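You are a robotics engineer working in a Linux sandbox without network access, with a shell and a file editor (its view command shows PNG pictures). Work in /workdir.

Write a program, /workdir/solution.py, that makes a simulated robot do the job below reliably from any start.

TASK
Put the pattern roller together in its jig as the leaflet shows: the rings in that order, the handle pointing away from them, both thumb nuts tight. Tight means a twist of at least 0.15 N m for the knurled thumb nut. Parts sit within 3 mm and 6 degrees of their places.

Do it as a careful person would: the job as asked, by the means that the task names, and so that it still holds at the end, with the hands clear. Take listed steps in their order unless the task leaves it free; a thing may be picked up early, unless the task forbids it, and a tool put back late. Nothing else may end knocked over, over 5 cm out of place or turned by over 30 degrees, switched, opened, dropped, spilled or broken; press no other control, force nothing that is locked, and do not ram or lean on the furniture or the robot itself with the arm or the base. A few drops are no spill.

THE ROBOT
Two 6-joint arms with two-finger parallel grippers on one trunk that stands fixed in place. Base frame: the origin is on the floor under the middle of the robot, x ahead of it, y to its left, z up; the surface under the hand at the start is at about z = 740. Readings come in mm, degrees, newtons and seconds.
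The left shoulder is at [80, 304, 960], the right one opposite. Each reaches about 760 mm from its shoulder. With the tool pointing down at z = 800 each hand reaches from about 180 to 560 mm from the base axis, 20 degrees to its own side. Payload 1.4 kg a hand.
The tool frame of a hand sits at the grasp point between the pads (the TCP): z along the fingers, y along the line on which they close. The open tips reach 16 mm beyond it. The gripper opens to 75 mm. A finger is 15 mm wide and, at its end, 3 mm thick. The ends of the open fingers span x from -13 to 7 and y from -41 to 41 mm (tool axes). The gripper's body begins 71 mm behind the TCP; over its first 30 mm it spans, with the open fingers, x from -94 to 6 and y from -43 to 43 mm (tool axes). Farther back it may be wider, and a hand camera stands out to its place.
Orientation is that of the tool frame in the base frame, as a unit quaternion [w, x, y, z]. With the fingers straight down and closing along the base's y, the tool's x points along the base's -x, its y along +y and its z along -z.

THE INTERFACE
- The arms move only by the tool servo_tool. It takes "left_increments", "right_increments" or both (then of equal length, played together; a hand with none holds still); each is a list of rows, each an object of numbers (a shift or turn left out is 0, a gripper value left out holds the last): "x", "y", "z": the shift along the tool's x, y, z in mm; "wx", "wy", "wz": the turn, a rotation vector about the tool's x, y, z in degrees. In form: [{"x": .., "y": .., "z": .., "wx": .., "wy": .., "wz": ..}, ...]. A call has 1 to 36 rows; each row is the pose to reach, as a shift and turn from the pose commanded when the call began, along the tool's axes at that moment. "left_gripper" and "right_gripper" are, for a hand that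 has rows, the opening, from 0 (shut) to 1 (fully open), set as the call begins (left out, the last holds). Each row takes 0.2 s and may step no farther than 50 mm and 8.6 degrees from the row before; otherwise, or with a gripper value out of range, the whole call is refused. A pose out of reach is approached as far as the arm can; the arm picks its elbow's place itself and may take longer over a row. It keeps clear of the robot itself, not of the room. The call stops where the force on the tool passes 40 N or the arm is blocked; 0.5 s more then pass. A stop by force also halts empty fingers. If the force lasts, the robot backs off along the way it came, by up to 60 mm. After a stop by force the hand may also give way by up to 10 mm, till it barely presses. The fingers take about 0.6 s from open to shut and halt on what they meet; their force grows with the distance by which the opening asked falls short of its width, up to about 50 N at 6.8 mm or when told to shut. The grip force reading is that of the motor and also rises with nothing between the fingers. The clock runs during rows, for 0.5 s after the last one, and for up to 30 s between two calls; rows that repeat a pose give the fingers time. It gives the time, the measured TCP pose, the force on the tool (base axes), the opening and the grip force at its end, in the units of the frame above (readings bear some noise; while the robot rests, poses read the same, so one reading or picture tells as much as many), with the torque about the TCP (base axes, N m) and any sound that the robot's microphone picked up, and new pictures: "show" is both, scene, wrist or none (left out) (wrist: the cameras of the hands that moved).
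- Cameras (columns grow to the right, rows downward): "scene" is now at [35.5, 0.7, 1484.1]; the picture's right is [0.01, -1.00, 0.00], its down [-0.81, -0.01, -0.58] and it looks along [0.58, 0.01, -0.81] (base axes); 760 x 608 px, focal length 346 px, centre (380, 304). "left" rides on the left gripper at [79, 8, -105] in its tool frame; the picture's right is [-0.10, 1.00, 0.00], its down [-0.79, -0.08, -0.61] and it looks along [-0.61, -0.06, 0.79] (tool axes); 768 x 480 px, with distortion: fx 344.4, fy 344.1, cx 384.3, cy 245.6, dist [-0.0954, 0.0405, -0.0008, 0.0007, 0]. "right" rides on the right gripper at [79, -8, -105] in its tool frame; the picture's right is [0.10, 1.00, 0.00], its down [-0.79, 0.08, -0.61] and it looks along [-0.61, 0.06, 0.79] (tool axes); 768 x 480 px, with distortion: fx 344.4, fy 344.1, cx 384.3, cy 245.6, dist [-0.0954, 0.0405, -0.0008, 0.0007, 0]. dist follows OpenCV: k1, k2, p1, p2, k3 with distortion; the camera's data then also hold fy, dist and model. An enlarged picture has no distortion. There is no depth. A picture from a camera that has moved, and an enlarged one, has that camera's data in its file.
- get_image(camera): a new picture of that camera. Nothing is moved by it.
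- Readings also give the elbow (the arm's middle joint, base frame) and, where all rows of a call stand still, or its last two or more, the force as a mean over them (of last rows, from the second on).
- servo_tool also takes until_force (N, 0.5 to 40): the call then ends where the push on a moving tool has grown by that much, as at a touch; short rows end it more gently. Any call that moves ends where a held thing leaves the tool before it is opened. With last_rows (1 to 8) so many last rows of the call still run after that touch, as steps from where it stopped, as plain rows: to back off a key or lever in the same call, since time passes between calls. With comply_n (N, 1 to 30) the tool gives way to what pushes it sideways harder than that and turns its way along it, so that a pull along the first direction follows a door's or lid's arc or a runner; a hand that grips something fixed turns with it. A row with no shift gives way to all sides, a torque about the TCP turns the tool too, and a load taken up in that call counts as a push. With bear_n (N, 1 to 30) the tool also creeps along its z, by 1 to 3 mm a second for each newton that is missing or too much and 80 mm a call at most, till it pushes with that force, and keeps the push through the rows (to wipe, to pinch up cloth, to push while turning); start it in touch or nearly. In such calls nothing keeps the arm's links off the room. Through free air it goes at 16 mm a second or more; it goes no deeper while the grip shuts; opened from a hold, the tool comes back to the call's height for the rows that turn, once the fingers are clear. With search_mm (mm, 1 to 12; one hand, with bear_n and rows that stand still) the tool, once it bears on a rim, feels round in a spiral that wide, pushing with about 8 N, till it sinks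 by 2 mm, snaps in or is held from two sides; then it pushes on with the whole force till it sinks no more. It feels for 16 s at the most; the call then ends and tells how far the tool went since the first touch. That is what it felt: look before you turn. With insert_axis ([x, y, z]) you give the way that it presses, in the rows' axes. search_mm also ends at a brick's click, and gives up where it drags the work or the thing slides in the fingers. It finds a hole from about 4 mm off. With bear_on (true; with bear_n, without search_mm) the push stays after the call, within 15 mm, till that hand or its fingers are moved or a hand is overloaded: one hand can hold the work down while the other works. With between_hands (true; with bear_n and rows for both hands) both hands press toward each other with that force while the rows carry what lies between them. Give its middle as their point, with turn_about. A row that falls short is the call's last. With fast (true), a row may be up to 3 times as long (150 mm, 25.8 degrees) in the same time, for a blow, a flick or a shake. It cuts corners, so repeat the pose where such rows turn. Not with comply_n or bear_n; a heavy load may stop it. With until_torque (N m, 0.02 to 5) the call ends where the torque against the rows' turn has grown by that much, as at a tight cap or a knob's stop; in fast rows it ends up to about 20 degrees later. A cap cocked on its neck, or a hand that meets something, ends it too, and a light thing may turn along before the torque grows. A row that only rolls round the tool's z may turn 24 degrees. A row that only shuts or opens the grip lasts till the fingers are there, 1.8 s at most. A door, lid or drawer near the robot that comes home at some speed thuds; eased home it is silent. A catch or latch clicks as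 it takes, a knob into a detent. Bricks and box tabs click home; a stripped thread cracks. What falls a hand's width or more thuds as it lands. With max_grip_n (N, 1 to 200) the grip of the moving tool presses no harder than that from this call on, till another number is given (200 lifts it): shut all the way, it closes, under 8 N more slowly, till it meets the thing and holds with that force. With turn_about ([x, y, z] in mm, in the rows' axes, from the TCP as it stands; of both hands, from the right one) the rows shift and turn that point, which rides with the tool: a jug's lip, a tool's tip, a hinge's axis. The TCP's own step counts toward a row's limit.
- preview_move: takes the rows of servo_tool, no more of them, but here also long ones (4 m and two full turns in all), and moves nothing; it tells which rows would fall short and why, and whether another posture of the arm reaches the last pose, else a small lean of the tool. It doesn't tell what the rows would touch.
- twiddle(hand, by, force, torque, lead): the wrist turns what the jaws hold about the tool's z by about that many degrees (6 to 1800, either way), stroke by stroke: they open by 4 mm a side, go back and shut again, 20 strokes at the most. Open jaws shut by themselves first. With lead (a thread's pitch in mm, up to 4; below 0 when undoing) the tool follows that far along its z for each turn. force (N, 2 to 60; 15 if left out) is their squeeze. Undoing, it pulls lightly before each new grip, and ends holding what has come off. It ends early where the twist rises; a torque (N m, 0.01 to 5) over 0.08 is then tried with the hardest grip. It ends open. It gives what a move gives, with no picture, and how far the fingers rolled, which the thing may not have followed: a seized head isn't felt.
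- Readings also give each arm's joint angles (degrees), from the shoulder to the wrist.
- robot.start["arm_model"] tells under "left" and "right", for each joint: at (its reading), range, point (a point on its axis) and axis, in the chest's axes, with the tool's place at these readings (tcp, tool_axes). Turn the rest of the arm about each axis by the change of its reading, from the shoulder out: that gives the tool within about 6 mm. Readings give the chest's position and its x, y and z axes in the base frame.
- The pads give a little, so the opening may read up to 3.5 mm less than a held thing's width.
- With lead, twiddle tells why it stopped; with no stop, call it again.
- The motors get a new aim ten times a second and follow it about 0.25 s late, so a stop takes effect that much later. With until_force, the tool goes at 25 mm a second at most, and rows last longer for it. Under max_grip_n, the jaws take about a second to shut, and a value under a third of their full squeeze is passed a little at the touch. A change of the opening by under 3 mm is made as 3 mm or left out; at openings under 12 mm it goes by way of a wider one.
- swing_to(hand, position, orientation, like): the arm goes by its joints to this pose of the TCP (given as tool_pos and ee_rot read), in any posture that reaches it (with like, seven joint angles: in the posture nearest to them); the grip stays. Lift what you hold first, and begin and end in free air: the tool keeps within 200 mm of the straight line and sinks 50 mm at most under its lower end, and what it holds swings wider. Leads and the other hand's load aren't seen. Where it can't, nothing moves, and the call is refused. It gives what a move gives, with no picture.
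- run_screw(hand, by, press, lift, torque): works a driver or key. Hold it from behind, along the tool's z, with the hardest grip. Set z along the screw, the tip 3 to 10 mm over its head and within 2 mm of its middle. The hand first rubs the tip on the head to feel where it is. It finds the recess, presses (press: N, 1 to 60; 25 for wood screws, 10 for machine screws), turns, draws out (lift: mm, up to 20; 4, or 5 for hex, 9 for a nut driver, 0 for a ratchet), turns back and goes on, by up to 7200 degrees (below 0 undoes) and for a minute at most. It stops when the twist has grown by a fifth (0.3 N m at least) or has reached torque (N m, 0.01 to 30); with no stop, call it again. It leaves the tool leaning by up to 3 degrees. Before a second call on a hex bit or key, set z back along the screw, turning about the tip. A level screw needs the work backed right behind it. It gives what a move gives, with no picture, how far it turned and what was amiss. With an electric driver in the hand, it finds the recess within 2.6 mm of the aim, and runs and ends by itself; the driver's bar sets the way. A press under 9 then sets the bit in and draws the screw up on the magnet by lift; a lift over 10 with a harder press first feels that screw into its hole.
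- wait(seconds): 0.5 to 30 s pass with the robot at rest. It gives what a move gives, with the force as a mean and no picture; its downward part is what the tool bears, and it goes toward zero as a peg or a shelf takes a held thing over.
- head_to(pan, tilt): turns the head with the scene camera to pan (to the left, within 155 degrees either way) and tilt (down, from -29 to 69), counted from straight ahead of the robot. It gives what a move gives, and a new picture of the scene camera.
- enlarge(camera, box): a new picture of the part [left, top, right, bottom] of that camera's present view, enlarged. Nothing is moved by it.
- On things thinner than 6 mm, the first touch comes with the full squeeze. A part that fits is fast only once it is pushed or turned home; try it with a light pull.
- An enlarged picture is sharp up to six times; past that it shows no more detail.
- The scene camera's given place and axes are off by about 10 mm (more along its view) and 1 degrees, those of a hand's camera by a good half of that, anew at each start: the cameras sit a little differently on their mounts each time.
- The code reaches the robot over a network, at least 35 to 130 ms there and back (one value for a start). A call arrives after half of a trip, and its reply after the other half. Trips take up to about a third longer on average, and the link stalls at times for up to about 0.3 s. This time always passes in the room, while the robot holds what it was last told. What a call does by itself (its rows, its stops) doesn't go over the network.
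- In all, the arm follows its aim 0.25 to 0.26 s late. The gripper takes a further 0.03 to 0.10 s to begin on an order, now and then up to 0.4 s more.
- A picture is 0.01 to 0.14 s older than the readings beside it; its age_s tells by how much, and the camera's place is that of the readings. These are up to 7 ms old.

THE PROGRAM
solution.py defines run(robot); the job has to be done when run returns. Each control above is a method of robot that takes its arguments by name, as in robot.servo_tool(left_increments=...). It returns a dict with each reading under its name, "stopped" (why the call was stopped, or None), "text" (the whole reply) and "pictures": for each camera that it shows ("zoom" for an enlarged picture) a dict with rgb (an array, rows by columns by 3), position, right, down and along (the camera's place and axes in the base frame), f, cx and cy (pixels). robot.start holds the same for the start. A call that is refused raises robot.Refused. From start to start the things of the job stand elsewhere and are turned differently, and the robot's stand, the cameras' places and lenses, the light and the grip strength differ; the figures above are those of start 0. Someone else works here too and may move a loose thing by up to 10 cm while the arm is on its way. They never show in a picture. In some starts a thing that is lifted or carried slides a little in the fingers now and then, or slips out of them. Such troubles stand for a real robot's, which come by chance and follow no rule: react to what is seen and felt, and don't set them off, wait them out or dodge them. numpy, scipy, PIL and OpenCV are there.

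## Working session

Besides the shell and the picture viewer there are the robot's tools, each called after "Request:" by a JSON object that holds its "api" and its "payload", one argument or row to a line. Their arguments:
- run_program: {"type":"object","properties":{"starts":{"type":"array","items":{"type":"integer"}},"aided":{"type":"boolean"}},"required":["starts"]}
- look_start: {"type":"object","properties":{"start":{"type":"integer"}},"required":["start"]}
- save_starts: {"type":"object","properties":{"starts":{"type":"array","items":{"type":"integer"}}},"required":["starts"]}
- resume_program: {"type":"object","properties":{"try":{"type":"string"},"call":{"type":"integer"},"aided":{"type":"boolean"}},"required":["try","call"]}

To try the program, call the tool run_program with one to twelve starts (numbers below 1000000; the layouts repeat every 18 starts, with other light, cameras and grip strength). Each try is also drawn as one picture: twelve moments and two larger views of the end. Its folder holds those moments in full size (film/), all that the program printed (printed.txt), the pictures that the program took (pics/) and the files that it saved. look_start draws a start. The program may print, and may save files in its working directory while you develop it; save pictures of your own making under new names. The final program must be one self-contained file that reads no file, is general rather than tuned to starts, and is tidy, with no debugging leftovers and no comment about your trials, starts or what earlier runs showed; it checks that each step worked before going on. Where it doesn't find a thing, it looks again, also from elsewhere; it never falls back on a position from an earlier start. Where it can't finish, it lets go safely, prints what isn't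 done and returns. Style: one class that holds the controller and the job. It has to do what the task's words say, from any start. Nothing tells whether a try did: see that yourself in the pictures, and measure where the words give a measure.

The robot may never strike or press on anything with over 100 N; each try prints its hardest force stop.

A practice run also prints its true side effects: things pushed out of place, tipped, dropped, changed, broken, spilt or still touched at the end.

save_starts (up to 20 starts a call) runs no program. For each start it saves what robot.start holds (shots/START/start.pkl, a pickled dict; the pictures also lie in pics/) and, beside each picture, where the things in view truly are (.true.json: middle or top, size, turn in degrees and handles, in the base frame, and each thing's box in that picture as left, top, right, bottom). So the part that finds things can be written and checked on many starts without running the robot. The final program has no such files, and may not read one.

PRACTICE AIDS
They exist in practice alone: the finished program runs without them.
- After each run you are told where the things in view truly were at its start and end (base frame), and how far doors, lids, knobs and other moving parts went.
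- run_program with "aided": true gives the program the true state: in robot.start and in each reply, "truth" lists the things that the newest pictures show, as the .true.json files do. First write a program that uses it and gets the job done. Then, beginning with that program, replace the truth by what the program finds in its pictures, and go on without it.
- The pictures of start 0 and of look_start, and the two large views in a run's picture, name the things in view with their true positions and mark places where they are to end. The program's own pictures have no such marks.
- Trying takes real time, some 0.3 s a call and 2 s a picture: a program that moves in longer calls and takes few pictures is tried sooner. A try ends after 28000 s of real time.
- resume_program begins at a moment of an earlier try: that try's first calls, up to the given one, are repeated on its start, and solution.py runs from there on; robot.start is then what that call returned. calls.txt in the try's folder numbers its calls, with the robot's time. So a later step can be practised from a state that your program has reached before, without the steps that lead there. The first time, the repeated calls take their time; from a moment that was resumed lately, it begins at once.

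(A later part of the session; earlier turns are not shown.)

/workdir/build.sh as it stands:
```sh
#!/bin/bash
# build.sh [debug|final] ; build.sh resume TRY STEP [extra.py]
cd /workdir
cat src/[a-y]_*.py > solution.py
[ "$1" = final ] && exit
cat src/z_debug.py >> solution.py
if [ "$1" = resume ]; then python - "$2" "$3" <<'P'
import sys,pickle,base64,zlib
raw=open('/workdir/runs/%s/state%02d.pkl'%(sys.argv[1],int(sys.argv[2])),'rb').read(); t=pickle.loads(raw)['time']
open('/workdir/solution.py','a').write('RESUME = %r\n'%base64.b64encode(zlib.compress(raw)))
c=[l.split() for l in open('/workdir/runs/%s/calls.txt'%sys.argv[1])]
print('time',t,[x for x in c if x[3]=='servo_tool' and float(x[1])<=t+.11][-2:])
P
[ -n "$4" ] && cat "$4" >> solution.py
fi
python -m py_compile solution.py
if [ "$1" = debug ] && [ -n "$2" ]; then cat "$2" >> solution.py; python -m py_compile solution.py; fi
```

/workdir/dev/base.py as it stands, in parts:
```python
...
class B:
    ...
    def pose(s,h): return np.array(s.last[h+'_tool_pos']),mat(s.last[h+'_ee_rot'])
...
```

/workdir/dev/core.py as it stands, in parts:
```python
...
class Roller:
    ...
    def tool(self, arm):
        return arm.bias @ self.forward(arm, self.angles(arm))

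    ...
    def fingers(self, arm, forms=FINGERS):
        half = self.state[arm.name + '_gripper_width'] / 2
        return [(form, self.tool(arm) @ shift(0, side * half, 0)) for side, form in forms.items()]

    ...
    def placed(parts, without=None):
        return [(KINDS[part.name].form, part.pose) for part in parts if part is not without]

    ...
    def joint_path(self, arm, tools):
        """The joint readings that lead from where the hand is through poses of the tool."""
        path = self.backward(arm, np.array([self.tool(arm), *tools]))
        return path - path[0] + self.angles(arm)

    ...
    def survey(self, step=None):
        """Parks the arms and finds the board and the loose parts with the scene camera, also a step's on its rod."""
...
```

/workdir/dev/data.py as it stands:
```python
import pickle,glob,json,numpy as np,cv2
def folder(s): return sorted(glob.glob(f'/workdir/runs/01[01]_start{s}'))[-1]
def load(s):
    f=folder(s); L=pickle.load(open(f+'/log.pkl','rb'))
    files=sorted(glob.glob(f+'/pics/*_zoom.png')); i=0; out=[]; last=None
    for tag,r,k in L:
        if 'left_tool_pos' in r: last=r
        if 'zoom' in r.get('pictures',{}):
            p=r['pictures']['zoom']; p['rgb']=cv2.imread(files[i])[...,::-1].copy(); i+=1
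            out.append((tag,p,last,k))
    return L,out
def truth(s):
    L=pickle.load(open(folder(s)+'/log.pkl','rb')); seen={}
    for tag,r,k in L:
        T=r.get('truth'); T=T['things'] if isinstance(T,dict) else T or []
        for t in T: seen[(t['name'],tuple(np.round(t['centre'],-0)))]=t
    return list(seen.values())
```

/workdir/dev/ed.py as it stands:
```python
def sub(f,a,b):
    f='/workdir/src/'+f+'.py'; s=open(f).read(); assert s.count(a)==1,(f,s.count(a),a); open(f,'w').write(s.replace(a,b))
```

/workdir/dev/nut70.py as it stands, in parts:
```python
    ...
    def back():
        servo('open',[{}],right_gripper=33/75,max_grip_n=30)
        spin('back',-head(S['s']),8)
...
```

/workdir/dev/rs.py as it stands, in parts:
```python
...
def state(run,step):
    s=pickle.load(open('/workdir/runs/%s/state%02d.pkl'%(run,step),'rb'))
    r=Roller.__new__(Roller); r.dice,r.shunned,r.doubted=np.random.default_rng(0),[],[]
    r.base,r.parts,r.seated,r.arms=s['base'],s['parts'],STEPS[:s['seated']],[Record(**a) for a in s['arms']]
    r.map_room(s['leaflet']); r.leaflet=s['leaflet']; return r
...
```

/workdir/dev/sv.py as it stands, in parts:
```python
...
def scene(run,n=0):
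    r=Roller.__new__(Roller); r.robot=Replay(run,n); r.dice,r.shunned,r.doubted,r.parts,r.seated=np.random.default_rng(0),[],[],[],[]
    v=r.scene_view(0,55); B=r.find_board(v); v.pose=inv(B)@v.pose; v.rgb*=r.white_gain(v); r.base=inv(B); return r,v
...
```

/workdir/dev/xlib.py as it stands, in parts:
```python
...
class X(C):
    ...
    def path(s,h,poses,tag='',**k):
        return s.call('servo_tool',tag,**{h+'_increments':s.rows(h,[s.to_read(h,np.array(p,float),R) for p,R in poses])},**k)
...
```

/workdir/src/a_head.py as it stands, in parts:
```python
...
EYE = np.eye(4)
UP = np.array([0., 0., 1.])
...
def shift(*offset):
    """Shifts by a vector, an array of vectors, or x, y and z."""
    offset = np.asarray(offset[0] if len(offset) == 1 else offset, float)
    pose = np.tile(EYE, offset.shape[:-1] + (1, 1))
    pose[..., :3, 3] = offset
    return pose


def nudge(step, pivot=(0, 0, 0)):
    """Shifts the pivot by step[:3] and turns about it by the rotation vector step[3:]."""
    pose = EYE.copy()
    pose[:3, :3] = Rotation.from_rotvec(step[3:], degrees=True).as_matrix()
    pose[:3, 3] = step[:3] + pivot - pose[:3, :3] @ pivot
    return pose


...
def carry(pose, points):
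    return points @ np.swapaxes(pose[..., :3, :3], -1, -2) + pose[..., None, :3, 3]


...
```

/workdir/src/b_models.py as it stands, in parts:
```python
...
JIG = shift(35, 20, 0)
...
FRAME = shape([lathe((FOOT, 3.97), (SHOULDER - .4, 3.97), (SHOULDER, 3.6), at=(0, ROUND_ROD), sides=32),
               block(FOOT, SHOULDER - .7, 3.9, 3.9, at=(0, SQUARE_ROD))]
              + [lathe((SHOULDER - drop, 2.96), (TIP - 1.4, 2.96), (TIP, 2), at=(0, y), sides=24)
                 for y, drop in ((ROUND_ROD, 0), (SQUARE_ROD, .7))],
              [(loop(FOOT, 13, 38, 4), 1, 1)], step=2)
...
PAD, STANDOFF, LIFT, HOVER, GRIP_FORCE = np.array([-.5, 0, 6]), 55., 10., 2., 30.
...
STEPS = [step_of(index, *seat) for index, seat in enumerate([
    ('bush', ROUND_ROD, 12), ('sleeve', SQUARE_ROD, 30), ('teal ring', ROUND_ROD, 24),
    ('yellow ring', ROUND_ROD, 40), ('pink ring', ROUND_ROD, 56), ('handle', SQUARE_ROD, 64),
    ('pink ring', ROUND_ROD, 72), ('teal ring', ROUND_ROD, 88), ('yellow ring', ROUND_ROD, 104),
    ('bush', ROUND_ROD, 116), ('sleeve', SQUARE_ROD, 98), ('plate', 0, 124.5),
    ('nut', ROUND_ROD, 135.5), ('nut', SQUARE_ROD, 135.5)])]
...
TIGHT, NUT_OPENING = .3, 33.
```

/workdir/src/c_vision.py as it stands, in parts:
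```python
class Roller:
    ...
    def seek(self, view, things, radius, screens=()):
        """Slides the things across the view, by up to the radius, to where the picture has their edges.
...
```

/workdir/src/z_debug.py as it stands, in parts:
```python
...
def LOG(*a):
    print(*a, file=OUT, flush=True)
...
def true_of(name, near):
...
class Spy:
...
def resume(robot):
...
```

Request:
{"api": "resume_program", "payload": {
  "try": "runs/041_start69",
  "call": 873,
  "aided": true
}}

```text
start 69: the program ran to its end; ended at 1027 s after 79 calls; force stops 0; side effects: none; picture: runs/043_start69/film.png
truly, at the start (base frame, mm): white bush middle [611.0, 175.0, 756.0], turned 103.0 degrees; teal pattern ring middle [416.0, 399.0, 760.0], turned 145.0 degrees; yellow pattern ring middle [496.0, 216.0, 760.0], turned -180.0 degrees; pink pattern ring middle [579.0, 278.0, 760.0], turned 47.0 degrees; pink pattern ring middle [399.0, 206.0, 760.0], turned -116.0 degrees; teal pattern ring middle [597.0, 424.0, 760.0], turned -52.0 degrees; yellow pattern ring middle [329.0, 254.0, 757.0], turned 90.0 degrees; white bush middle [445.0, -45.0, 756.0], turned -167.0 degrees; black sleeve middle [475.0, -232.0, 774.0], turned -4.0 degrees; black sleeve middle [341.0, -100.0, 774.0], turned 105.0 degrees; wooden handle middle [510.0, -131.0, 764.0], turned -93.0 degrees; side plate middle [450.0, -130.0, 761.0], turned -87.0 degrees; knurled thumb nut middle [572.0, 28.0, 759.0], turned -116.0 degrees; knurled thumb nut middle [514.0, -10.0, 759.0], turned 71.0 degrees; roller project board middle [485.0, 70.0, 753.0], turned -90.0 degrees; roller frame middle [520.0, 90.0, 823.0], turned -90.0 degrees
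truly, at the end (base frame, mm): white bush middle [520.0, 115.0, 868.0], turned 84.0 degrees; teal pattern ring middle [520.0, 115.0, 776.0], turned 75.0 degrees; yellow pattern ring middle [520.0, 115.0, 792.0], turned 120.0 degrees; pink pattern ring middle [519.0, 115.0, 808.0], turned -13.0 degrees; pink pattern ring middle [520.0, 115.0, 824.0], turned -76.0 degrees; teal pattern ring middle [519.0, 115.0, 840.0], turned -142.0 degrees; yellow pattern ring middle [520.0, 115.0, 856.0], turned 40.0 degrees; white bush middle [520.0, 115.0, 764.0], turned 130.0 degrees; black sleeve middle [520.0, 65.0, 851.0], turned 6.0 degrees; black sleeve middle [520.0, 65.0, 782.0], turned -123.0 degrees; wooden handle middle [520.0, 14.0, 815.0], turned -90.0 degrees; side plate middle [519.0, 90.0, 877.0], turned -90.0 degrees; knurled thumb nut middle [520.0, 115.0, 888.0], turned 45.0 degrees; knurled thumb nut middle [371.0, -237.0, 759.0], turned 84.0 degrees
```

```bash
cd /workdir && cp final_v9.py solution.py; cp -r runs/043_start69 keep/; cat runs/043_start69/out.txt | cut -c1-330 | sed -n '1,9p;22,34p'; ls runs/043_start69/pics | head -12; tail -3 runs/042_start69/calls.txt; sed -n 868,880p runs/043_start69/calls.txt
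```

```text
time_s: 936.9
left_tool_pos: [513.6, 121.7, 891.1]
left_ee_rot: [0.204, -0.108, 0.972, 0.052]
left_wrist_force: [-3.9, 2.9, -0.2]
left_ft_torque: [-0.03, -0.02, -0.02]
left_gripper_width: 33.3
left_grip_force: 0.0
left_joint angles: [24.4, 42.2, 0.0, 67.1, 53.0, 107.0, 34.4]
left_elbow: [240.0, 218.0, 1155.9]
start [517.9 123.2 882.2] h13 l24 r3 w33.3 g0 [-0.03, -0.02, -0.02] [-3.9, 2.9, -0.2] [('plate', [536.0, 90.0, 878.0], -90.0, 6), ('b nut', [537.0, 115.0, 889.0], 45.0, 7)] None
right [('plate', [536.0, 90.0, 878.0], -90.0, 6), ('b nut', [537.0, 115.0, 889.0], 45.0, 7)]
scene [('plate', [536.0, 90.0, 878.0], -90.0, 6), ('b nut', [537.0, 115.0, 889.0], 45.0, 7)]
left [('plate', [536.0, 90.0, 878.0], -90.0, 6), ('b nut', [537.0, 115.0, 889.0], 45.0, 7)]
open [517.9 123.2 882.2] h13 l24 r3 w33.3 g0 [-0.04, -0.04, 0.0] [-3.6, 1.8, -0.2] [('plate', [536.0, 90.0, 878.0], -90.0, 6), ('b nut', [537.0, 115.0, 889.0], 45.0, 7)] None
back [497.  115.3 930.2] h13 l24 r3 w33.3 g0 [-0.03, -0.05, -0.05] [-4.4, 3.0, -2.2] [('plate', [532.0, 90.0, 878.0], -90.0, 6), ('b nut', [532.0, 115.0, 889.0], 45.0, 5)] None
       travel left to [-232.8  423.   266.2] h0 l-0 r-0 pace [ 4. 36. 36.]
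 946.0 detect: nut [(0.9, array([-114., -308.,    7.])), (0.65, array([244.,  59.,   0.]))] [49 56 55]
 946.0 survey: #1 nut [-114. -308.    7.]; nut [244.  59.   0.] [49 56 55]
       travel left to [-96.7  85.3 166.4] h-17 l25 r-14 pace [ 4. 35. 36.]
 953.7 sight_fingers: [-1.5  3.6  0.4 -0.1 -0.  -0.3] [90]
 953.7 take_bearings: left True off [ 9.7  5.1  5.8 -0.3 -3.9  5.6] bias [-0.  0.  0.] q3 113 v [0. 0. 0.] [87]
       travel left to [-221.4 -214.   193.1] h37 l17 r-34 pace [ 4. 34. 36.]
1002_zoom.json
1002_zoom.png
1005_zoom.json
1005_zoom.png
1008_zoom.json
1008_zoom.png
931_right.json
931_right.png
932_scene.json
932_scene.png
933_left.json
933_left.png
939 1022.5 s enlarge
940 1023.0 s preview_move
941 1027.9 s servo_tool
868 925.3 s servo_tool
869 927.5 s servo_tool
870 928.4 s servo_tool
871 933.8 s servo_tool
872 934.8 s servo_tool
873 936.9 s servo_tool
874 937.0 s get_image
875 937.0 s get_image
876 937.1 s get_image
877 937.2 s enlarge
878 938.0 s servo_tool
879 938.0 s enlarge
880 940.8 s servo_tool
```

```bash
cd /workdir && ls runs/043_start69/pics | grep png | sort -n | head -12; cat dev/pm.py; ls keep/042_start69/pics | grep png | sort -n | head -8
```

```text
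931_right.png
932_scene.png
933_left.png
934_zoom.png
936_zoom.png
938_right.png
939_left.png
942_scene.png
943_zoom.png
944_zoom.png
945_zoom.png
946_zoom.png
import sys,cv2,glob,numpy as np
run=sys.argv[1]; cols=int(sys.argv[2]); ims=[]
for n in sys.argv[3:]:
    f=sorted(glob.glob(f'/workdir/runs/{run}/pics/{int(n):03d}_*.png'))
    if not f: print('none',n); continue
    im=cv2.imread(f[0]); w=min(768,1800//cols); h=w*480//768
    s=min(w/im.shape[1],h/im.shape[0]); im=cv2.resize(im,None,fx=s,fy=s,interpolation=cv2.INTER_AREA)
    o=np.zeros((h,w,3),np.uint8); o[:im.shape[0],:im.shape[1]]=im[:h,:w]; cv2.putText(o,n,(5,22),0,.7,(0,255,255),2); ims.append(o)
while len(ims)%cols: ims.append(ims[0]*0)
cv2.imwrite('/workdir/pics/m.png',np.vstack([np.hstack(ims[k:k+cols]) for k in range(0,len(ims),cols)]))
928_right.png
929_scene.png
930_left.png
931_zoom.png
933_zoom.png
935_right.png
936_left.png
939_scene.png
```

```bash
cd /workdir && python - <<'P'
import cv2,numpy as np
a=[cv2.imread(f) for f in ('keep/042_start69/pics/930_left.png','keep/042_start69/pics/933_zoom.png','runs/043_start69/pics/933_left.png','runs/043_start69/pics/934_zoom.png')]
a=[cv2.resize(x,(768,480)) for x in a]
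cv2.imwrite('pics/m.png',np.vstack([np.hstack(a[:2]),np.hstack(a[2:])]))
P
```

```text
(no output)
```

View /workdir/pics/m.png

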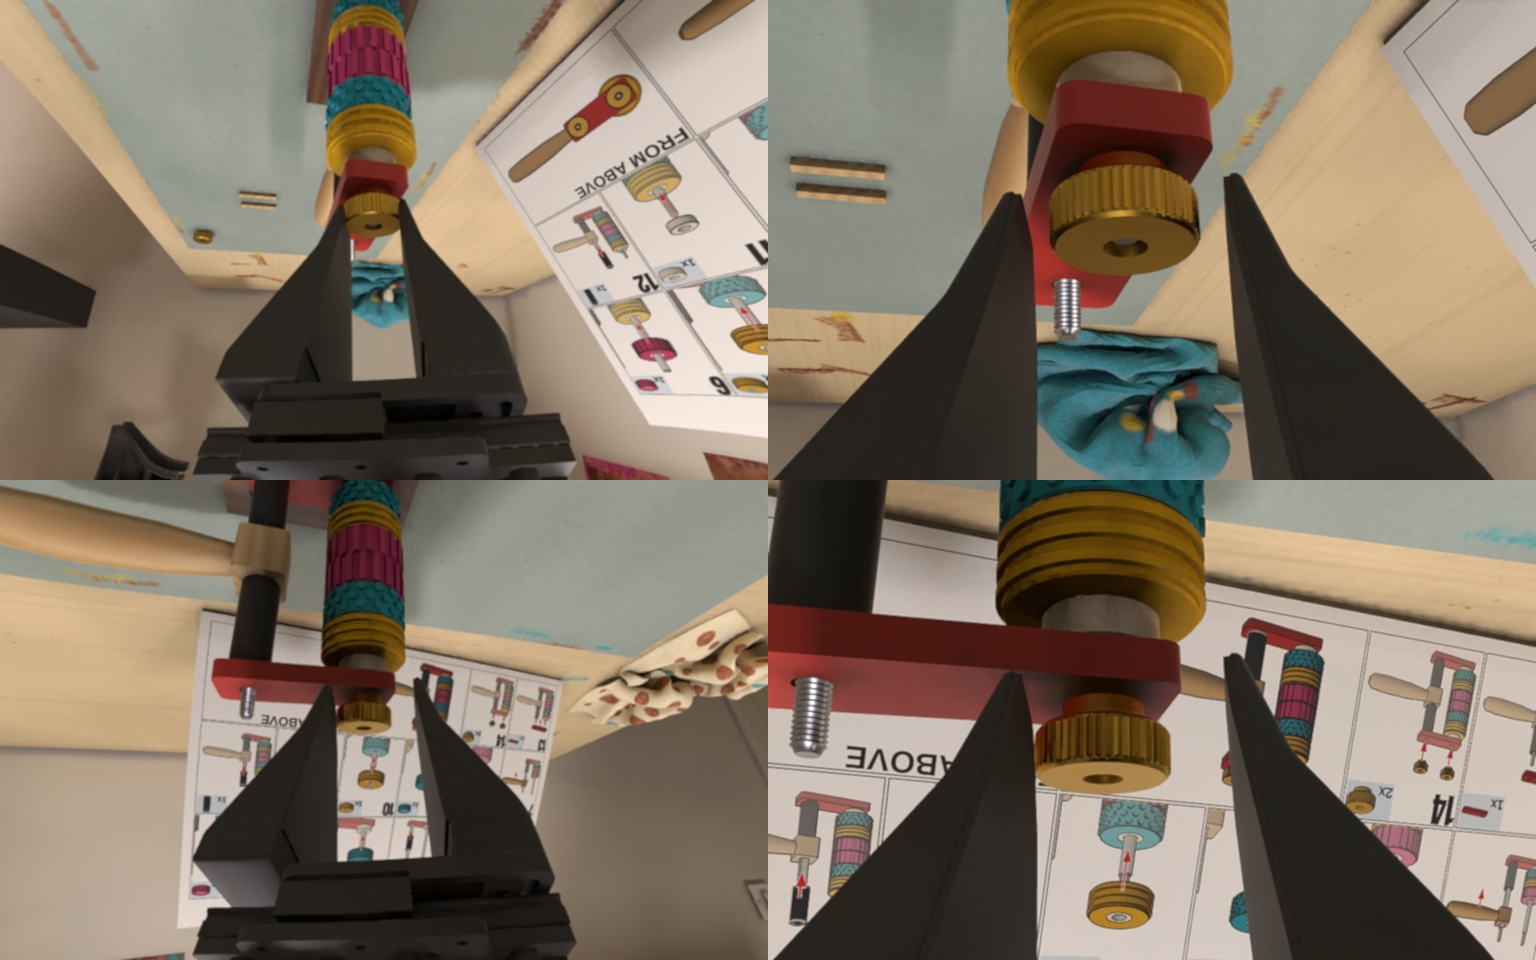

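```bash
cd /workdir/dev && cat rs.py && cat > t60.py <<'P'
import sys; sys.path.insert(0,'/workdir')
from rs import *
import numpy as np
for run in '042_start69','043_start69':
    s=state(run,12)
    arm=s.arms[0]; arm.bias=EYE; arm.play=0
    for pos,q,w in (([522.0,124.5,897.1],[0.192,0.581,0.769,-0.182],21.3),([513.6,121.7,891.1],[0.204,-0.108,0.972,0.052],33.3)):
        s.state={'left_tool_pos':pos,'left_ee_rot':q,'left_gripper_width':w}
        T=inv(JIG)@s.tool(arm)
        print(run,(T@shift(-.5,0,10))[:3,3].round(1), 'lean',np.degrees(np.arcsin(-T[2,0])).round(1),'roll',np.degrees(np.arcsin(T[2,1])).round(1),[ (lambda c:c[c[:,2].argmin()].round(1))(carry(inv(JIG)@p,f.corners)) for f,p in s.fingers(arm)])
P
python t60.py
```

```text
from lab import *
import pickle,json
def state(run,step):
    s=pickle.load(open('/workdir/runs/%s/state%02d.pkl'%(run,step),'rb'))
    r=Roller.__new__(Roller); r.dice,r.shunned,r.doubted=np.random.default_rng(0),[],[]
    r.base,r.parts,r.seated,r.arms=s['base'],s['parts'],STEPS[:s['seated']],[Record(**a) for a in s['arms']]
    r.map_room(s['leaflet']); r.leaflet=s['leaflet']; return r
def picture(r,arm,path):
    j=json.load(open(path+'.json')); j['rgb']=cv2.imread(path+'.png')[...,::-1].copy()
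    v=r.as_view(j); T=v.pose@inv(arm.mount); q=r.solve(arm.side,T)
    v.pose=r.forward(arm,q)@r.mount(arm); return v,q
042_start69 [  2.8  27.5 139.3] lean 30.1 roll -0.3 [array([ 14.5,  35.1, 130.5]), array([ -8.3,  26.6, 130.7])]
042_start69 [ -0.4  24.4 138.4] lean 29.7 roll 0.1 [array([ -8.9,  39.1, 129.8]), array([  3.1,   4.8, 129.7])]
043_start69 [  0.6  28.  138.7] lean 30.0 roll -0.5 [array([ 12.2,  35.6, 129.9]), array([-10.6,  27.1, 130.1])]
043_start69 [ -0.4  25.6 137.3] lean 29.5 roll 0.2 [array([ -8.9,  40.3, 128.7]), array([  3.1,   6. , 128.5])]
```

```bash
cd /workdir && sed -n '/def seek/,/def align/p' src/c_vision.py; sed -n '/def fit/,/^$/p' src/c_vision.py | head -8; sed -n '/def find_on_rod/,$p' src/e_parts.py; sed -n '1,/def grasps/p' src/g_plan.py
```

```text
    def seek(self, view, things, radius, screens=()):
        """Slides the things across the view, by up to the radius, to where the picture has their edges.

        Gives the score and the shift."""
        points, along, weight = self.outline(view, things, screens)
        if len(points) < 12:
            return 0., EYE
        every = len(points) // 160 + 1
        points, along, weight = points[::every], along[::every], weight[::every]
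        pixels, normal, seen = self.across(view, points, along)
        size = self.project(view, points.mean(0))[1] / view.f
        scale = int(np.clip(round(.4 / size), 1, 4))
        span = int(min(radius / size / scale + 1, 90))
        field = self.grain(view, scale)
        pattern = np.c_[normal[:, 0] ** 2 - normal[:, 1] ** 2, 2 * normal.prod(1)] * (weight * seen)[:, None]
        spots = ((pixels + .5) / scale - .5).round().astype(int)
        low, high = spots.min(0), spots.max(0) + 1
        template = np.zeros((*(high - low)[::-1], 2), np.float32)
        np.add.at(template, tuple((spots - low).T[::-1]), pattern / (weight @ seen))
        window = cv2.warpAffine(field, np.c_[np.eye(2), span - low], tuple(map(int, high - low + 2 * span)))
        _, score, _, best = cv2.minMaxLoc(cv2.matchTemplate(window, template, cv2.TM_CCORR))
        return score, shift(view.pose[:3, :2] @ (np.array(best) - span) * scale * size)

    def align(self, view, things, slack, screens):
    def fit(self, views, things, pivot, slack, screens=(), reaches=(8, 5, 3, 2, 2)):
        """Moves the things, as one body, onto their edges in the views.

    def find_on_rod(self, view, step, screens):
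        """The pose of a step's part if the view shows it anywhere on its rod, else None."""
        known, seat = KINDS[step.name], step.pose[2, 3]
        rises = np.arange(0, step.rims[-1] + known.half + 2 - seat, 1.5)
        poses = [shift(rise * UP) @ step.pose for rise in rises]
        if step.name == 'handle':
            poses += [poses[-1] @ shift(0, 0, rise) @ turn(1, droop) for rise in (0, 2) for droop in (5, 10, 15)]
        scores = np.array([self.seek(view, [(known.form, pose)], 1.5, screens)[0] for pose in poses])
        best, slack = (0., None), (.2, .2, 2, .1, .1, .1)
        for k in np.argsort(-scores)[:4]:
            if scores[k] > max(.5, .8 * scores.max()):
                motion, share, _ = self.fit([view], [(known.form, poses[k])], poses[k][:3, 3], slack, screens)
                best = max(best, (share, motion @ poses[k]), key=lambda found: found[0])
        return best[1]

    # ---------------------------------------------------------------- keeping clear

    @staticmethod
    def stamp(maps, things, rises):
        """Height maps, one for each margin, with the things added: grown sideways by it and upward by the rise."""
        maps = maps.copy()
        for form, pose in things:
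            for planes, points in zip(form.planes, form.solids):
                normal = planes[:, :3] @ pose[:3, :3].T
                corners = (carry(pose, points)[:, :2] - FLOOR_PLAN[:, 0, 0]) / CELL
                window = tuple(slice(max(0, int(low) - 22), max(0, int(high) + 22))
                               for low, high in zip(corners.min(0), corners.max(0)))
                spare = normal @ pose[:3, 3] - planes[:, 3] - np.moveaxis(FLOOR_PLAN, 0, -1)[window] @ normal[:, :2].T
                steep = np.where(abs(normal[:, 2]) < 1e-6, 1e-6, normal[:, 2])
                for plan, margin, rise in zip(maps, MARGINS, rises):
                    bound = (spare + margin * norm(normal[:, :2], axis=1) + rise * abs(steep)) / steep
                    top, bottom = bound[..., steep > 0].min(-1), bound[..., steep < 0].max(-1)
                    plan[window] = np.where(top >= bottom, np.maximum(plan[window], top), plan[window])
        return maps

    def map_room(self, *more):
        rises = np.maximum(MARGINS - 12, 0)
        table = (TABLE + rises[:, None, None] + 0 * FLOOR_PLAN[0]).astype(np.float32)
        things = [(form, EYE) for form in (BOARD, FITTINGS, CLUTTER, *more)]
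        self.room = self.stamp(table, things + [(TRUNK, self.base)], rises)

    def relief(self, without=None, seated=None):
        """The height maps of the room as it is, or without a part, or with other parts seated.

        Each has two layers: one for points that would pass beneath the seated handle, one for all higher ones."""
        seated = self.seated if seated is None else seated
        parts = [part for part in seated if part.name != 'handle'] + self.parts
        low = self.stamp(self.room, [(FRAME, JIG), *self.placed(parts, without)], MARGINS / 2)
        high = self.stamp(low, self.placed(part for part in seated if part.name == 'handle'), MARGINS / 2)
        return np.stack([low, high], 1)

    @staticmethod
    def cloud(opening, load=None):
        """Points on the hand and its load, each with how far it has to stay above things."""
        fingers = [FINGER_CRUST * (1, side, 1) + (0, side * opening / 2, 0) for side in (1, -1)]
        points = np.vstack([PALM_CRUST, *fingers])
        points = np.c_[points, np.interp(points[:, 2], (-90, 0), (6, .4))]
        if load:
            skin = carry(load.pose, KINDS[load.name].form.skin)
            points = np.vstack([points, np.c_[skin, np.full(len(skin), -1)]])
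        return points.astype(np.float32)

    @staticmethod
    def margin(points, maps):
        """For each set of points, the widest of the margins that it keeps; 0 if none."""
        cells = (points[..., 2] > HEADROOM).astype(np.int32)
        for k, size in enumerate(maps.shape[2:]):
            index = ((points[..., k] - FLOOR_PLAN[k, 0, 0]) / CELL + .5).astype(np.int32)
            cells = cells * size + index.clip(0, size - 1)
        kept, (owner, point) = np.full(len(points), MARGINS[-1]), np.nonzero(points[..., 2] < maps[-1].take(cells))
        cells, height = cells[owner, point], points[owner, point, 2]
        for plan, less in zip(maps[::-1], [*MARGINS[-2::-1], 0]):
            kept[owner[height < plan.take(cells)]] = less
        return kept

    def leeway(self, arm, angles, cloud, maps):
        """The margins that hand, wrist and forearm keep at these joint readings."""
        tools, kept = (arm.bias @ self.forward(arm, angles)).astype(np.float32), np.zeros(len(angles))
        for k in range(0, len(tools), 100):
            points = carry(tools[k:k + 100], cloud[:, :3])
            points[..., 2] -= cloud[:, 3]
            kept[k:k + 100] = self.margin(points, maps)
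        elbow, wrist, hand = ((self.base @ frame)[:, None, :3, 3] for frame in self.links(arm.side, angles)[2:5])
        spine = np.stack([wrist, (wrist + hand) / 2, .8 * wrist + .2 * elbow, .6 * wrist + .4 * elbow], 1)
        belly = (spine + loop(-36, 26, sides=6)).reshape(len(angles), 24, 3)
        return kept * (self.margin(belly, maps) >= 12)

    def rate(self, arm, stages, cloud, maps):
        """From 0 to 1: how much play joints and hand have at the worst of the stages, for each choice of poses."""
        shape_of, stages = stages[0].shape[:-2], [tools.reshape(-1, 4, 4) for tools in stages]
        key = (stages[0][:, :3] * (100, 100, 100, 2) + .137).round().reshape(-1, 12) @ np.cos(np.arange(12.) ** 2)
        _, first, copies = np.unique(key.round(6), return_index=True, return_inverse=True)
        quality, postures = 1. * (stages[0][first, 2, 2] < .1), np.zeros((len(stages), len(first), 6))
        for angles, tools in zip(postures, stages):
            live = quality > 0
            angles[live] = self.backward(arm, tools[first[live]])
            spare = np.minimum(angles - LOWEST, HIGHEST - angles).min(1)
            quality = np.minimum(quality, np.sqrt(np.clip((spare - 2) / 22, 0, 1)))
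        ease = np.ones(len(first))
        for angles in postures:
            live = quality * ease > 0
            kept = self.leeway(arm, angles[live], cloud, maps)
            ease[live] = np.minimum(ease[live], np.interp(kept, (0, 2, 4, 7, 12), (0, .25, .6, .9, 1)))
        for name, tool in self.shunned:
            if name == arm.name:
                for tools in stages:
                    ease[norm((tools[first] - tool)[:, :3] / (.4, .4, .4, 25), axis=(1, 2)) < 1] *= .3
        return (quality * ease)[copies].reshape(shape_of)

    # ---------------------------------------------------------------- choosing grasps

    @staticmethod
    def grasps(name, pose):
```

```bash
cd /workdir && cat src/j_work.py; cat dev/sv.py
```

```text
    # ---------------------------------------------------------------- handling the parts

    def approach(self, plan):
        """Takes the hand to a part as planned. Tells whether it did; if not, the plan no longer fits."""
        arm, part, planned = plan.arm, plan.part, plan.part.pose
        self.grip(arm, plan.opening)
        if not self.go_to(arm, planned @ plan.grasp @ shift(0, 0, -STANDOFF), planned @ plan.grasp):
            return False
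        self.take_bearings(arm)
        for back, tolerance, pace in (16, 1.5, 10), (0, .8, 5):
            self.inspect(arm, part)
            if norm(gap(planned, part.pose) * (1, 1, 1, .6, .6, .6)) > 7:
                return False
            self.reach(arm, part.pose @ plan.grasp @ shift(0, 0, -back), tolerance, pace)
        return True

    def pick(self, plan):
        """Takes up a part, unless the plan no longer fits. Tells whether it did."""
        arm, part = plan.arm, plan.part
        if not self.approach(plan):
            return False
        before = inv(self.tool(arm)) @ self.measure(arm, part)[0] if 'ring' in part.name else None
        self.grip(arm, 0, 45 if part.name == 'handle' else GRIP_FORCE)
        if abs(self.width(arm) - KINDS[part.name].width + 1.5) > 4:
            self.release(arm, plan.opening)
            raise RuntimeError('the fingers missed it')
        arm.held = Record(name=part.name, planned=inv(plan.grasp), pose=inv(plan.grasp), squash=EYE)
        self.forget(part)
        if before is not None:
            self.gauge_squash(arm, before)
        self.lift(arm)
        self.check_hold(arm)
        return True

    @staticmethod
    def on_rod(pose):
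        """Whether a part's hole is over one of the rods."""
        return min(norm(pose[:2, 3] - JIG[:2, 3] - (0, y)) for y in (ROUND_ROD, 0, SQUARE_ROD)) < 5

    def lift(self, arm):
        pose = self.tool(arm) @ arm.held.pose
        rise = TIP + 8 + KINDS[arm.held.name].half - pose[2, 3] if self.on_rod(pose) else LIFT
        self.glide(arm, shift(0, 0, rise) @ self.tool(arm), 6.)

    def release(self, arm, opening):
        """Opens the fingers and draws them back. Gives the part that they held."""
        part = arm.held and Record(name=arm.held.name, pose=self.tool(arm) @ arm.held.pose)
        arm.held = None
        self.parts += [part] if part else []
        self.grip(arm, opening)
        self.glide(arm, self.tool(arm) @ shift(0, 0, -STANDOFF))
        return part

    def lay_down(self, arm, spots):
        """Lays the held part on the best of the spots, as low as the fingertips allow."""
        opening, tools = KINDS[arm.held.name].width + 10, spots @ inv(arm.held.pose)
        cloud = self.cloud(opening)
        spare = (carry(tools, cloud[:, :3])[..., 2] - cloud[:, 3]).min(1)
        tools = shift(np.clip(.8 - spare, .5, 8)[:, None] * UP) @ tools
        for _ in range(min(6, len(spots))):
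            quality = self.rate_picks(arm, tools, opening, self.relief())
            tool = tools[quality.argmax()]
            if quality.any() and self.go_to(arm, shift(0, 0, 25) @ tool, tool):
                break
        else:
            raise RuntimeError('there is no place to lay it down')
        self.take_bearings(arm)
        self.reach(arm, tool, 1.5, 5.)
        self.inspect(arm, self.release(arm, opening))

    def relay(self, plan):
        if self.pick(plan):
            self.lay_down(plan.arm, plan.spot[None])

    def drag(self, plan):
        """Presses a corner of the fingertips lightly into a part's hole and drags the part along."""
        arm, part, way = plan.arm, plan.part, plan.spot[:3, 3] - plan.part.pose[:3, 3]
        if self.approach(plan):
            track = shift(np.linspace(0, way + 6 * unit(way), 9) - (HOVER + 5) * UP)
            self.follow(arm, self.joint_path(arm, track @ part.pose @ plan.grasp), 2.5, pushing=True)
            part.pose = shift(way) @ part.pose
            self.glide(arm, self.tool(arm) @ shift(0, 0, -STANDOFF))
            self.inspect(arm, part)

    def fetch(self, step):
        """Takes up a part for the step, first laying it elsewhere if it can't go to its seat from where it is."""
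        for _ in range(8):
            if not any(part.name == step.name for part in self.parts):
                self.search(step.name)
            parts = [part for part in self.parts if part.name == step.name]
            parts = [part for part in parts if self.on_rod(part.pose)] or parts
            plan = finest(self.plan_direct(part, step) for part in parts)
            if plan.quality < .2:
                detour = finest(self.plan_detour(part, step) for part in parts)
                if detour.quality > 1.5 * plan.quality:
                    detour.carry_out(detour)
                    continue
            if not plan.quality:
                self.doubted += [part.pose[:3, 3] for part in parts]
                raise RuntimeError('no hand can take it to its seat')
            if self.pick(plan):
                return plan.arm
        raise RuntimeError('it could not be taken up')

    def thread(self, arm, step):
        """Leads the held part over its rod, feeling for the hole at the stud's tip and shoulder, and lets go.

        A ring fits closely. It is canted till its upper rim leans on the stud, which centres the lower one."""
        known = KINDS[step.name]
        lowest = step.pose[2, 3] - known.half + step.drop

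        def holding(underside, aside=(0, 0), cant=0.):
            tool = shift(0, 0, underside + known.half - seat[2, 3]) @ seat @ inv(arm.held.pose)
            along, across = np.cross(tool[:3, 1], UP), tool[:3, 1]
            offset = (aside[0] - 1.4 * cant) * along + aside[1] * across
            return nudge(np.r_[offset, -CANT * cant * across], np.r_[seat[:2, 3], underside]) @ tool

        def height():
            return (self.tool(arm) @ arm.held.pose)[2, 3] - known.half

        def line_up(underside, aside):
            for _ in range(4):
                self.glide(arm, holding(underside, aside), 5.)
                self.check_aim(arm, anchor)
                if norm(gap(self.tool(arm), holding(underside, aside)) * (1, 1, .4, .3, .3, .3)) < .9:
                    break

        def sink(underside, aside, pace):
            levels = np.linspace(height(), max(underside, lowest), 12)
            cants = np.interp(levels - SHOULDER, (-9, -3.5, 2.5, 3.5), (0, 1, 1, 0)) * ('ring' in step.name)
            tools = [holding(level, aside, cant) for level, cant in zip(levels, cants)]
            self.follow(arm, self.joint_path(arm, tools), pace, 1.5, pushing=True)
            self.check_hold(arm)
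            return height() < levels[-1] + 2.3

        for _ in range(6):
            quality = self.rate_seats(arm, step, inv(arm.held.pose)[None], self.relief())[0]
            seat = step.pose @ known.twins[quality.argmax()]
            if quality.any() and self.go_to(arm, holding(TIP + 10), holding(lowest)):
                break
        else:
            raise RuntimeError("it can't be seated as it is held")
        self.take_bearings(arm)
        anchor = arm.bias
        self.check_aim(arm, anchor)
        for rim in step.rims:
            for aside in FEELERS:
                line_up(rim + 3.5, aside)
                if sink(rim - 4.5, aside, 1.5) and (lowest > rim - 7 or sink(rim - 10, aside, 2.5)):
                    break
            else:
                raise RuntimeError("it won't go over the rod")
        for _ in range(10):
            if height() < lowest + 2.3:
                break
            if not sink(height() - (12 if step.name == 'handle' else 25), (0, 0), 4.):
                self.glide(arm, holding(height() + 3), 4.)
                self.take_bearings(arm)
        self.check_seat(arm, self.release(arm, known.width + 8), step)

    def check_seat(self, arm, part, step):
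        """Finds how far down its rod the part has gone."""
        corners = carry(part.pose, KINDS[step.name].form.corners)
        view = self.close_view(arm, step.name, step.pose, corners)
        pose = self.find_on_rod(view, step, self.world(part)[1:] + self.fingers(arm))
        if pose is None:
            raise RuntimeError('it is not to be seen on its rod')
        part.pose = pose
from t36 import *
def load(path):
    j=json.load(open(path[:-4]+'.json')); j['rgb']=cv2.imread(path)[...,::-1].copy(); return j
class Replay:
    def __init__(s,run,n=0):
        fs=sorted(glob.glob('/workdir/runs/%s/pics/*.png'%run),key=lambda f:int(f.split('/')[-1].split('_')[0]))
        ks=[k for k,f in enumerate(fs[:-1]) if 'scene' in f and 'zoom' in fs[k+1]]
        s.count=len(ks); s.fs=fs[ks[n]:]
    def head_to(s,**k): return {'pictures':{'scene':load(s.fs.pop(0))}}
    def enlarge(s,**k): return {'pictures':{'zoom':load(s.fs.pop(0))}}
def scene(run,n=0):
    r=Roller.__new__(Roller); r.robot=Replay(run,n); r.dice,r.shunned,r.doubted,r.parts,r.seated=np.random.default_rng(0),[],[],[],[]
    v=r.scene_view(0,55); B=r.find_board(v); v.pose=inv(B)@v.pose; v.rgb*=r.white_gain(v); r.base=inv(B); return r,v
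def runs():
    d={}
    for f in sorted(glob.glob('/workdir/runs/0[1-9]*')):
        if glob.glob(f+'/pics/005_scene.png') and glob.glob(f+'/pics/006_zoom.png'): d[int(f.split('start')[1])]=f.split('/')[-1]
    return [d[k] for k in sorted(d)]
if __name__=='__main__':
    ims=[]
    for run in '035_start45','030_start9','035_start37':
        r,v=scene(run)
        x, y = np.mgrid[-215:235:2, -590:591:2]
        px=r.project(v, np.dstack([x, y, np.full(x.shape, 8.)]))[0]
        top=r.sample(v.rgb,px); w=r.coloured(top,'wood')
        g=np.uint8(np.log(top+8).mean(2)*40); odd=abs(g.astype(int)-cv2.medianBlur(g,41))>4
        ims+=[top.clip(0,255).astype(np.uint8)[::-1,::-1],np.uint8(w*100+(w&odd)*150)[::-1,::-1]]
    show(ims,2)
```

```bash
cd /workdir/dev && python - <<'P'
from ed import sub
sub('k_nuts', "rise = -4 - carry", "rise = -2.5 - carry")
sub('k_nuts', '''        """Grips a nut, turns it clockwise, lets go and turns back. Gives how far it turned, and if it met the limit."""''',
 '''        """Grips a nut, turns it clockwise, lets go and turns back above it, where no fingertip can catch the plate.

        Gives how far it turned, and whether it met the limit."""''')
sub('k_nuts', "self.joint_path(arm, tools[end::-1])", "self.joint_path(arm, shift(LIFT * UP) @ tools[end::-1])")
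sub('b_models', "TIGHT, NUT_OPENING = .3, 33.", "TIGHT, NUT_OPENING = .3, 38.")
P
cat > lean2.py <<'P'

def run(robot):
    self = resume(Spy(robot))
    self.survey(STEPS[12])
    LOG(true_of('frame', JIG[:3, 3] + 70 * UP), true_of('nut', STEPS[12].pose[:3, 3]))
    self.state = self.robot.wait(seconds=20)
    self.survey(STEPS[12])
    LOG(true_of('frame', JIG[:3, 3] + 70 * UP), true_of('nut', STEPS[12].pose[:3, 3]))
P
cd .. && ./build.sh resume 043_start69 12 dev/lean2.py
```

```text
time 1026.7 [['949', '1022.5', 's', 'servo_tool'], ['952', '1026.7', 's', 'servo_tool']]
```

Request:
{"api": "resume_program", "payload": {
  "try": "runs/041_start69",
  "call": 878,
  "aided": true
}}

```text
start 69: the program ran to its end; ended at 971 s after 19 calls; force stops 0; side effects: none; picture: runs/044_start69/film.png
truly, at the start (base frame, mm): white bush middle [611.0, 175.0, 756.0], turned 103.0 degrees; teal pattern ring middle [416.0, 399.0, 760.0], turned 145.0 degrees; yellow pattern ring middle [496.0, 216.0, 760.0], turned -180.0 degrees; pink pattern ring middle [579.0, 278.0, 760.0], turned 47.0 degrees; pink pattern ring middle [399.0, 206.0, 760.0], turned -116.0 degrees; teal pattern ring middle [597.0, 424.0, 760.0], turned -52.0 degrees; yellow pattern ring middle [329.0, 254.0, 757.0], turned 90.0 degrees; white bush middle [445.0, -45.0, 756.0], turned -167.0 degrees; black sleeve middle [475.0, -232.0, 774.0], turned -4.0 degrees; black sleeve middle [341.0, -100.0, 774.0], turned 105.0 degrees; wooden handle middle [510.0, -131.0, 764.0], turned -93.0 degrees; side plate middle [450.0, -130.0, 761.0], turned -87.0 degrees; knurled thumb nut middle [572.0, 28.0, 759.0], turned -116.0 degrees; knurled thumb nut middle [514.0, -10.0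, 759.0], turned 71.0 degrees; roller project board middle [485.0, 70.0, 753.0], turned -90.0 degrees; roller frame middle [520.0, 90.0, 823.0], turned -90.0 degrees
truly, at the end (base frame, mm): white bush middle [537.0, 116.0, 869.0], turned 84.0 degrees; teal pattern ring middle [523.0, 115.0, 778.0], turned 75.0 degrees; yellow pattern ring middle [525.0, 115.0, 793.0], turned 120.0 degrees; pink pattern ring middle [527.0, 116.0, 809.0], turned -13.0 degrees; pink pattern ring middle [530.0, 116.0, 825.0], turned -76.0 degrees; teal pattern ring middle [532.0, 115.0, 841.0], turned -142.0 degrees; yellow pattern ring middle [535.0, 116.0, 857.0], turned 40.0 degrees; white bush middle [522.0, 115.0, 766.0], turned 129.0 degrees; black sleeve middle [535.0, 66.0, 852.0], turned 6.0 degrees; black sleeve middle [524.0, 65.0, 784.0], turned -122.0 degrees; wooden handle middle [530.0, 15.0, 817.0], turned -89.0 degrees; side plate middle [539.0, 91.0, 878.0], turned -90.0 degrees; knurled thumb nut middle [540.0, 116.0, 889.0], turned 46.0 degrees; knurled thumb nut middle [371.0, -237.0, 759.0], turned 84.0 degrees
```

```bash
cd /workdir && cp final_v9.py solution.py; cp -r runs/044_start69 keep/; cat runs/044_start69/out.txt | cut -c1-250; ls runs/044_start69/pics | grep png | head -3; ls -d runs/0[3-4]*/pics; cat dev/lab.py | head -30; head -20 dev/t36.py
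```

```text
 945.9 find_on_rod: None score 0.26 at seat 0.23 median 0.23 #1  
 945.9 detect: nut [(0.9, array([-114., -308.,    7.])), (0.66, array([244.,  58.,   0.]))] [51 48 54]
 945.9 survey: #2 nut [-114. -308.    7.]; nut [244.  58.   0.] [51 48 54]
 
 970.3 find_on_rod: None score 0.27 at seat 0.26 median 0.24 #3  
 970.3 detect: nut [(0.9, array([-114., -308.,    7.])), (0.65, array([245.,  57.,   0.]))] [55 55 51]
 970.3 survey: #4 nut [-114. -308.    7.]; nut [245.  57.   0.] [55 55 51]
 
937_scene.png
938_zoom.png
939_zoom.png
runs/042_start69/pics
runs/043_start69/pics
runs/044_start69/pics
import sys,glob,importlib,time
sys.path.insert(0,'/workdir/dev')
import numpy as np,cv2
np.set_printoptions(precision=2,suppress=True,linewidth=200)
src=''.join(open(f).read() for f in sorted(glob.glob('/workdir/src/[a-y]_*.py')))
open('/workdir/dev/core.py','w').write(src)
from core import *
import data
def draw(r,view,things,screens=(),im=None,col=(0,255,0),z=1):
    if im is None: im=cv2.resize(np.clip(view.rgb,0,255).astype(np.uint8),None,fx=z,fy=z,interpolation=cv2.INTER_CUBIC)
    p,a,w=r.outline(view,things,screens)
    for u in r.project(view,p)[0]: cv2.circle(im,tuple((((u+.5)*z-.5)*16).astype(int)),12,col,-1,cv2.LINE_AA,4)
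    return im
def show(ims,cols=1,name='m'):
    h=max(i.shape[0] for i in ims);w=max(i.shape[1] for i in ims)
    W=np.zeros((h*((len(ims)+cols-1)//cols),w*cols,3),np.uint8)
    for k,i in enumerate(ims): W[k//cols*h:k//cols*h+i.shape[0],k%cols*w:k%cols*w+i.shape[1]]=i if i.ndim==3 else i[...,None]
    cv2.imwrite(f'/workdir/pics/{name}.png',W[...,::-1])
def campose(p):
    T=np.eye(4);U,_,V=np.linalg.svd(np.array([p['right'],p['down'],p['along']]).T);T[:3,:3]=U@V;T[:3,3]=p['position'];return T
def mkview(p,pose=None): return Record(rgb=p['rgb'].astype(np.float32),f=p['f'],centre=np.array([p['cx'],p['cy']]),pose=campose(p) if pose is None else pose,cache={})
def mosaic(tiles):
    c=np.array([[p['cx'],p['cy']] for p in tiles]);centre=c.max(0);o=(centre-c).round().astype(int)
    im=np.zeros((o[:,1].max()+608,o[:,0].max()+760,3),np.float32)
    for p,(x,y) in zip(tiles,o): im[y:y+608,x:x+760]=p['rgb']
    return Record(rgb=im,f=tiles[0]['f'],centre=centre,pose=campose(tiles[0]),cache={})
from rs import *
def desc(T):
    return '%s h%.0f l%.0f r%.0f' % (T[:3, 3].round(), np.degrees(np.arctan2(-T[0, 1], T[1, 1])), np.degrees(np.arcsin(-T[2, 0].clip(-1, 1))), np.degrees(np.arcsin(T[2, 1].clip(-1, 1))))
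import glob,sys
if __name__=='__main__':
  for d in sorted(glob.glob('/workdir/runs/03[0-9]_*/state11.pkl')):
    run=d.split('/')[3]
    try: r=state(run,11)
    except Exception as e: print(run,e); continue
    p=[p for p in r.parts if p.name=='plate'][0]
    for a in r.arms: a.bias=EYE
    pl=r.plan_direct(p,STEPS[11])
    maps=r.relief(p); g,opt=r.pick_options('plate',p.pose,maps)
    print(run,'base',r.base[:3,3].round(),'q %.2f'%pl.quality,(pl.arm.name,desc(p.pose@pl.grasp)) if pl.quality else '', [(a.name,q.max().round(2),r.rate_seats(a,STEPS[11],g,maps).max().round(2)) for a,q,_ in opt])
```

View /workdir/runs/044_start69/film.png

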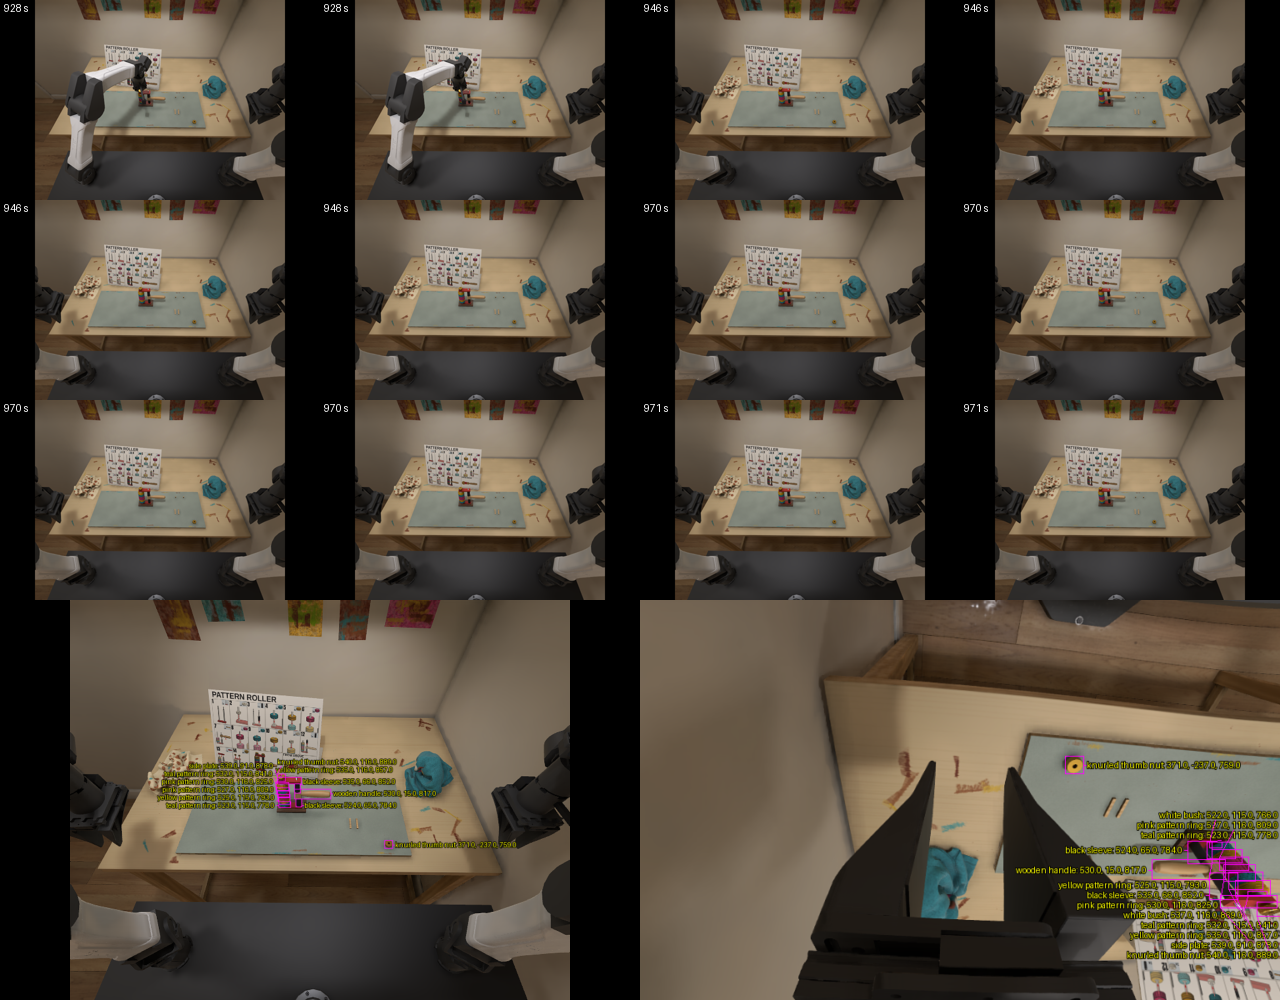

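```bash
cd /workdir/dev && cat > t61.py <<'P'
from sv import *
def leaning(angle): return nudge(np.r_[0,0,0,0,angle,0.], JIG[:3,3]+(13*np.sign(angle),0,0))
for run,n in [(a.split(':')[0],int(a.split(':')[1])) for a in sys.argv[1:]]:
    r,v=scene(run,n)
    for count in 12,6,0:
        things=[(FRAME,JIG)]+r.placed(STEPS[:count]); t=time.time()
        A=np.arange(-14,14.1,1.)
        sc=np.array([r.seek(v,[(f,leaning(a)@p) for f,p in things],1)[0] for a in A])
        print(run,count,A[sc.argmax()],(sc*100).round().astype(int),'%.1fs'%(time.time()-t))
P
python t61.py 042_start69:0 043_start69:0 044_start69:0 044_start69:1
```

```text
042_start69 12 1.0 [19 22 24 19 18 20 26 25 29 35 37 46 50 56 63 66 41 38 32 28 27 19 19 23 18 15 19 18 19] 0.8s
042_start69 6 0.0 [18 15 25 17 20 16 16 15 19 22 24 27 27 28 34 33 24 16 13  8  9  9 12 10 10 11  9  7 10] 0.3s
042_start69 0 -14.0 [15 15 14  8  6  6  6  3  4  5  6  4  5  8 10  6  6  7  5  2  1 -6 -5 -4 -1  0 -6 -8 -6] 0.1s
043_start69 12 0.0 [16 21 24 19 18 18 24 27 31 33 35 45 49 55 68 59 40 41 30 27 23 18 20 23 15 16 19 22 19] 0.8s
043_start69 6 0.0 [18 17 23 20 23 15 14 18 20 22 22 30 32 32 39 36 26 17 13  8  7  7 13  9  8 13  6  8 10] 0.3s
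043_start69 0 -14.0 [13 12 10  9  6  8  5  5  7  3  2  3  7  7  7  3  6  7  4  2 -1 -6 -6 -3 -2  1 -6 -8 -5] 0.1s
044_start69 12 9.0 [16 10 15 14 16 20 21 21 26 27 24 25 28 25 22 25 27 32 35 44 44 46 63 67 58 43 34 31 26] 0.7s
044_start69 6 9.0 [22 25 27 24 23 24 23 19 20 25 24 24 23 22 20 17 16 15 20 17 18 27 32 33 29 31 23 16 16] 0.3s
044_start69 0 -9.0 [21 18 21 19 19 21 19 15 14 17 14 10 11  8  6  7  7  7  7  9  4  3  4  6  5  4  2 -2  0] 0.1s
044_start69 12 9.0 [16 10 12 13 16 19 19 20 25 27 23 24 29 26 22 26 28 30 36 44 46 48 61 67 56 42 33 31 24] 0.7s
044_start69 6 10.0 [22 26 28 23 21 21 20 18 20 26 26 24 22 18 18 17 14 14 20 18 20 30 32 33 33 30 24 17 14] 0.3s
044_start69 0 -9.0 [20 17 18 18 18 20 17 12 12 18 14  7 13  8  8  6  8  8  8  9  7  5  2  8  9  5  3 -2 -1] 0.1s
```

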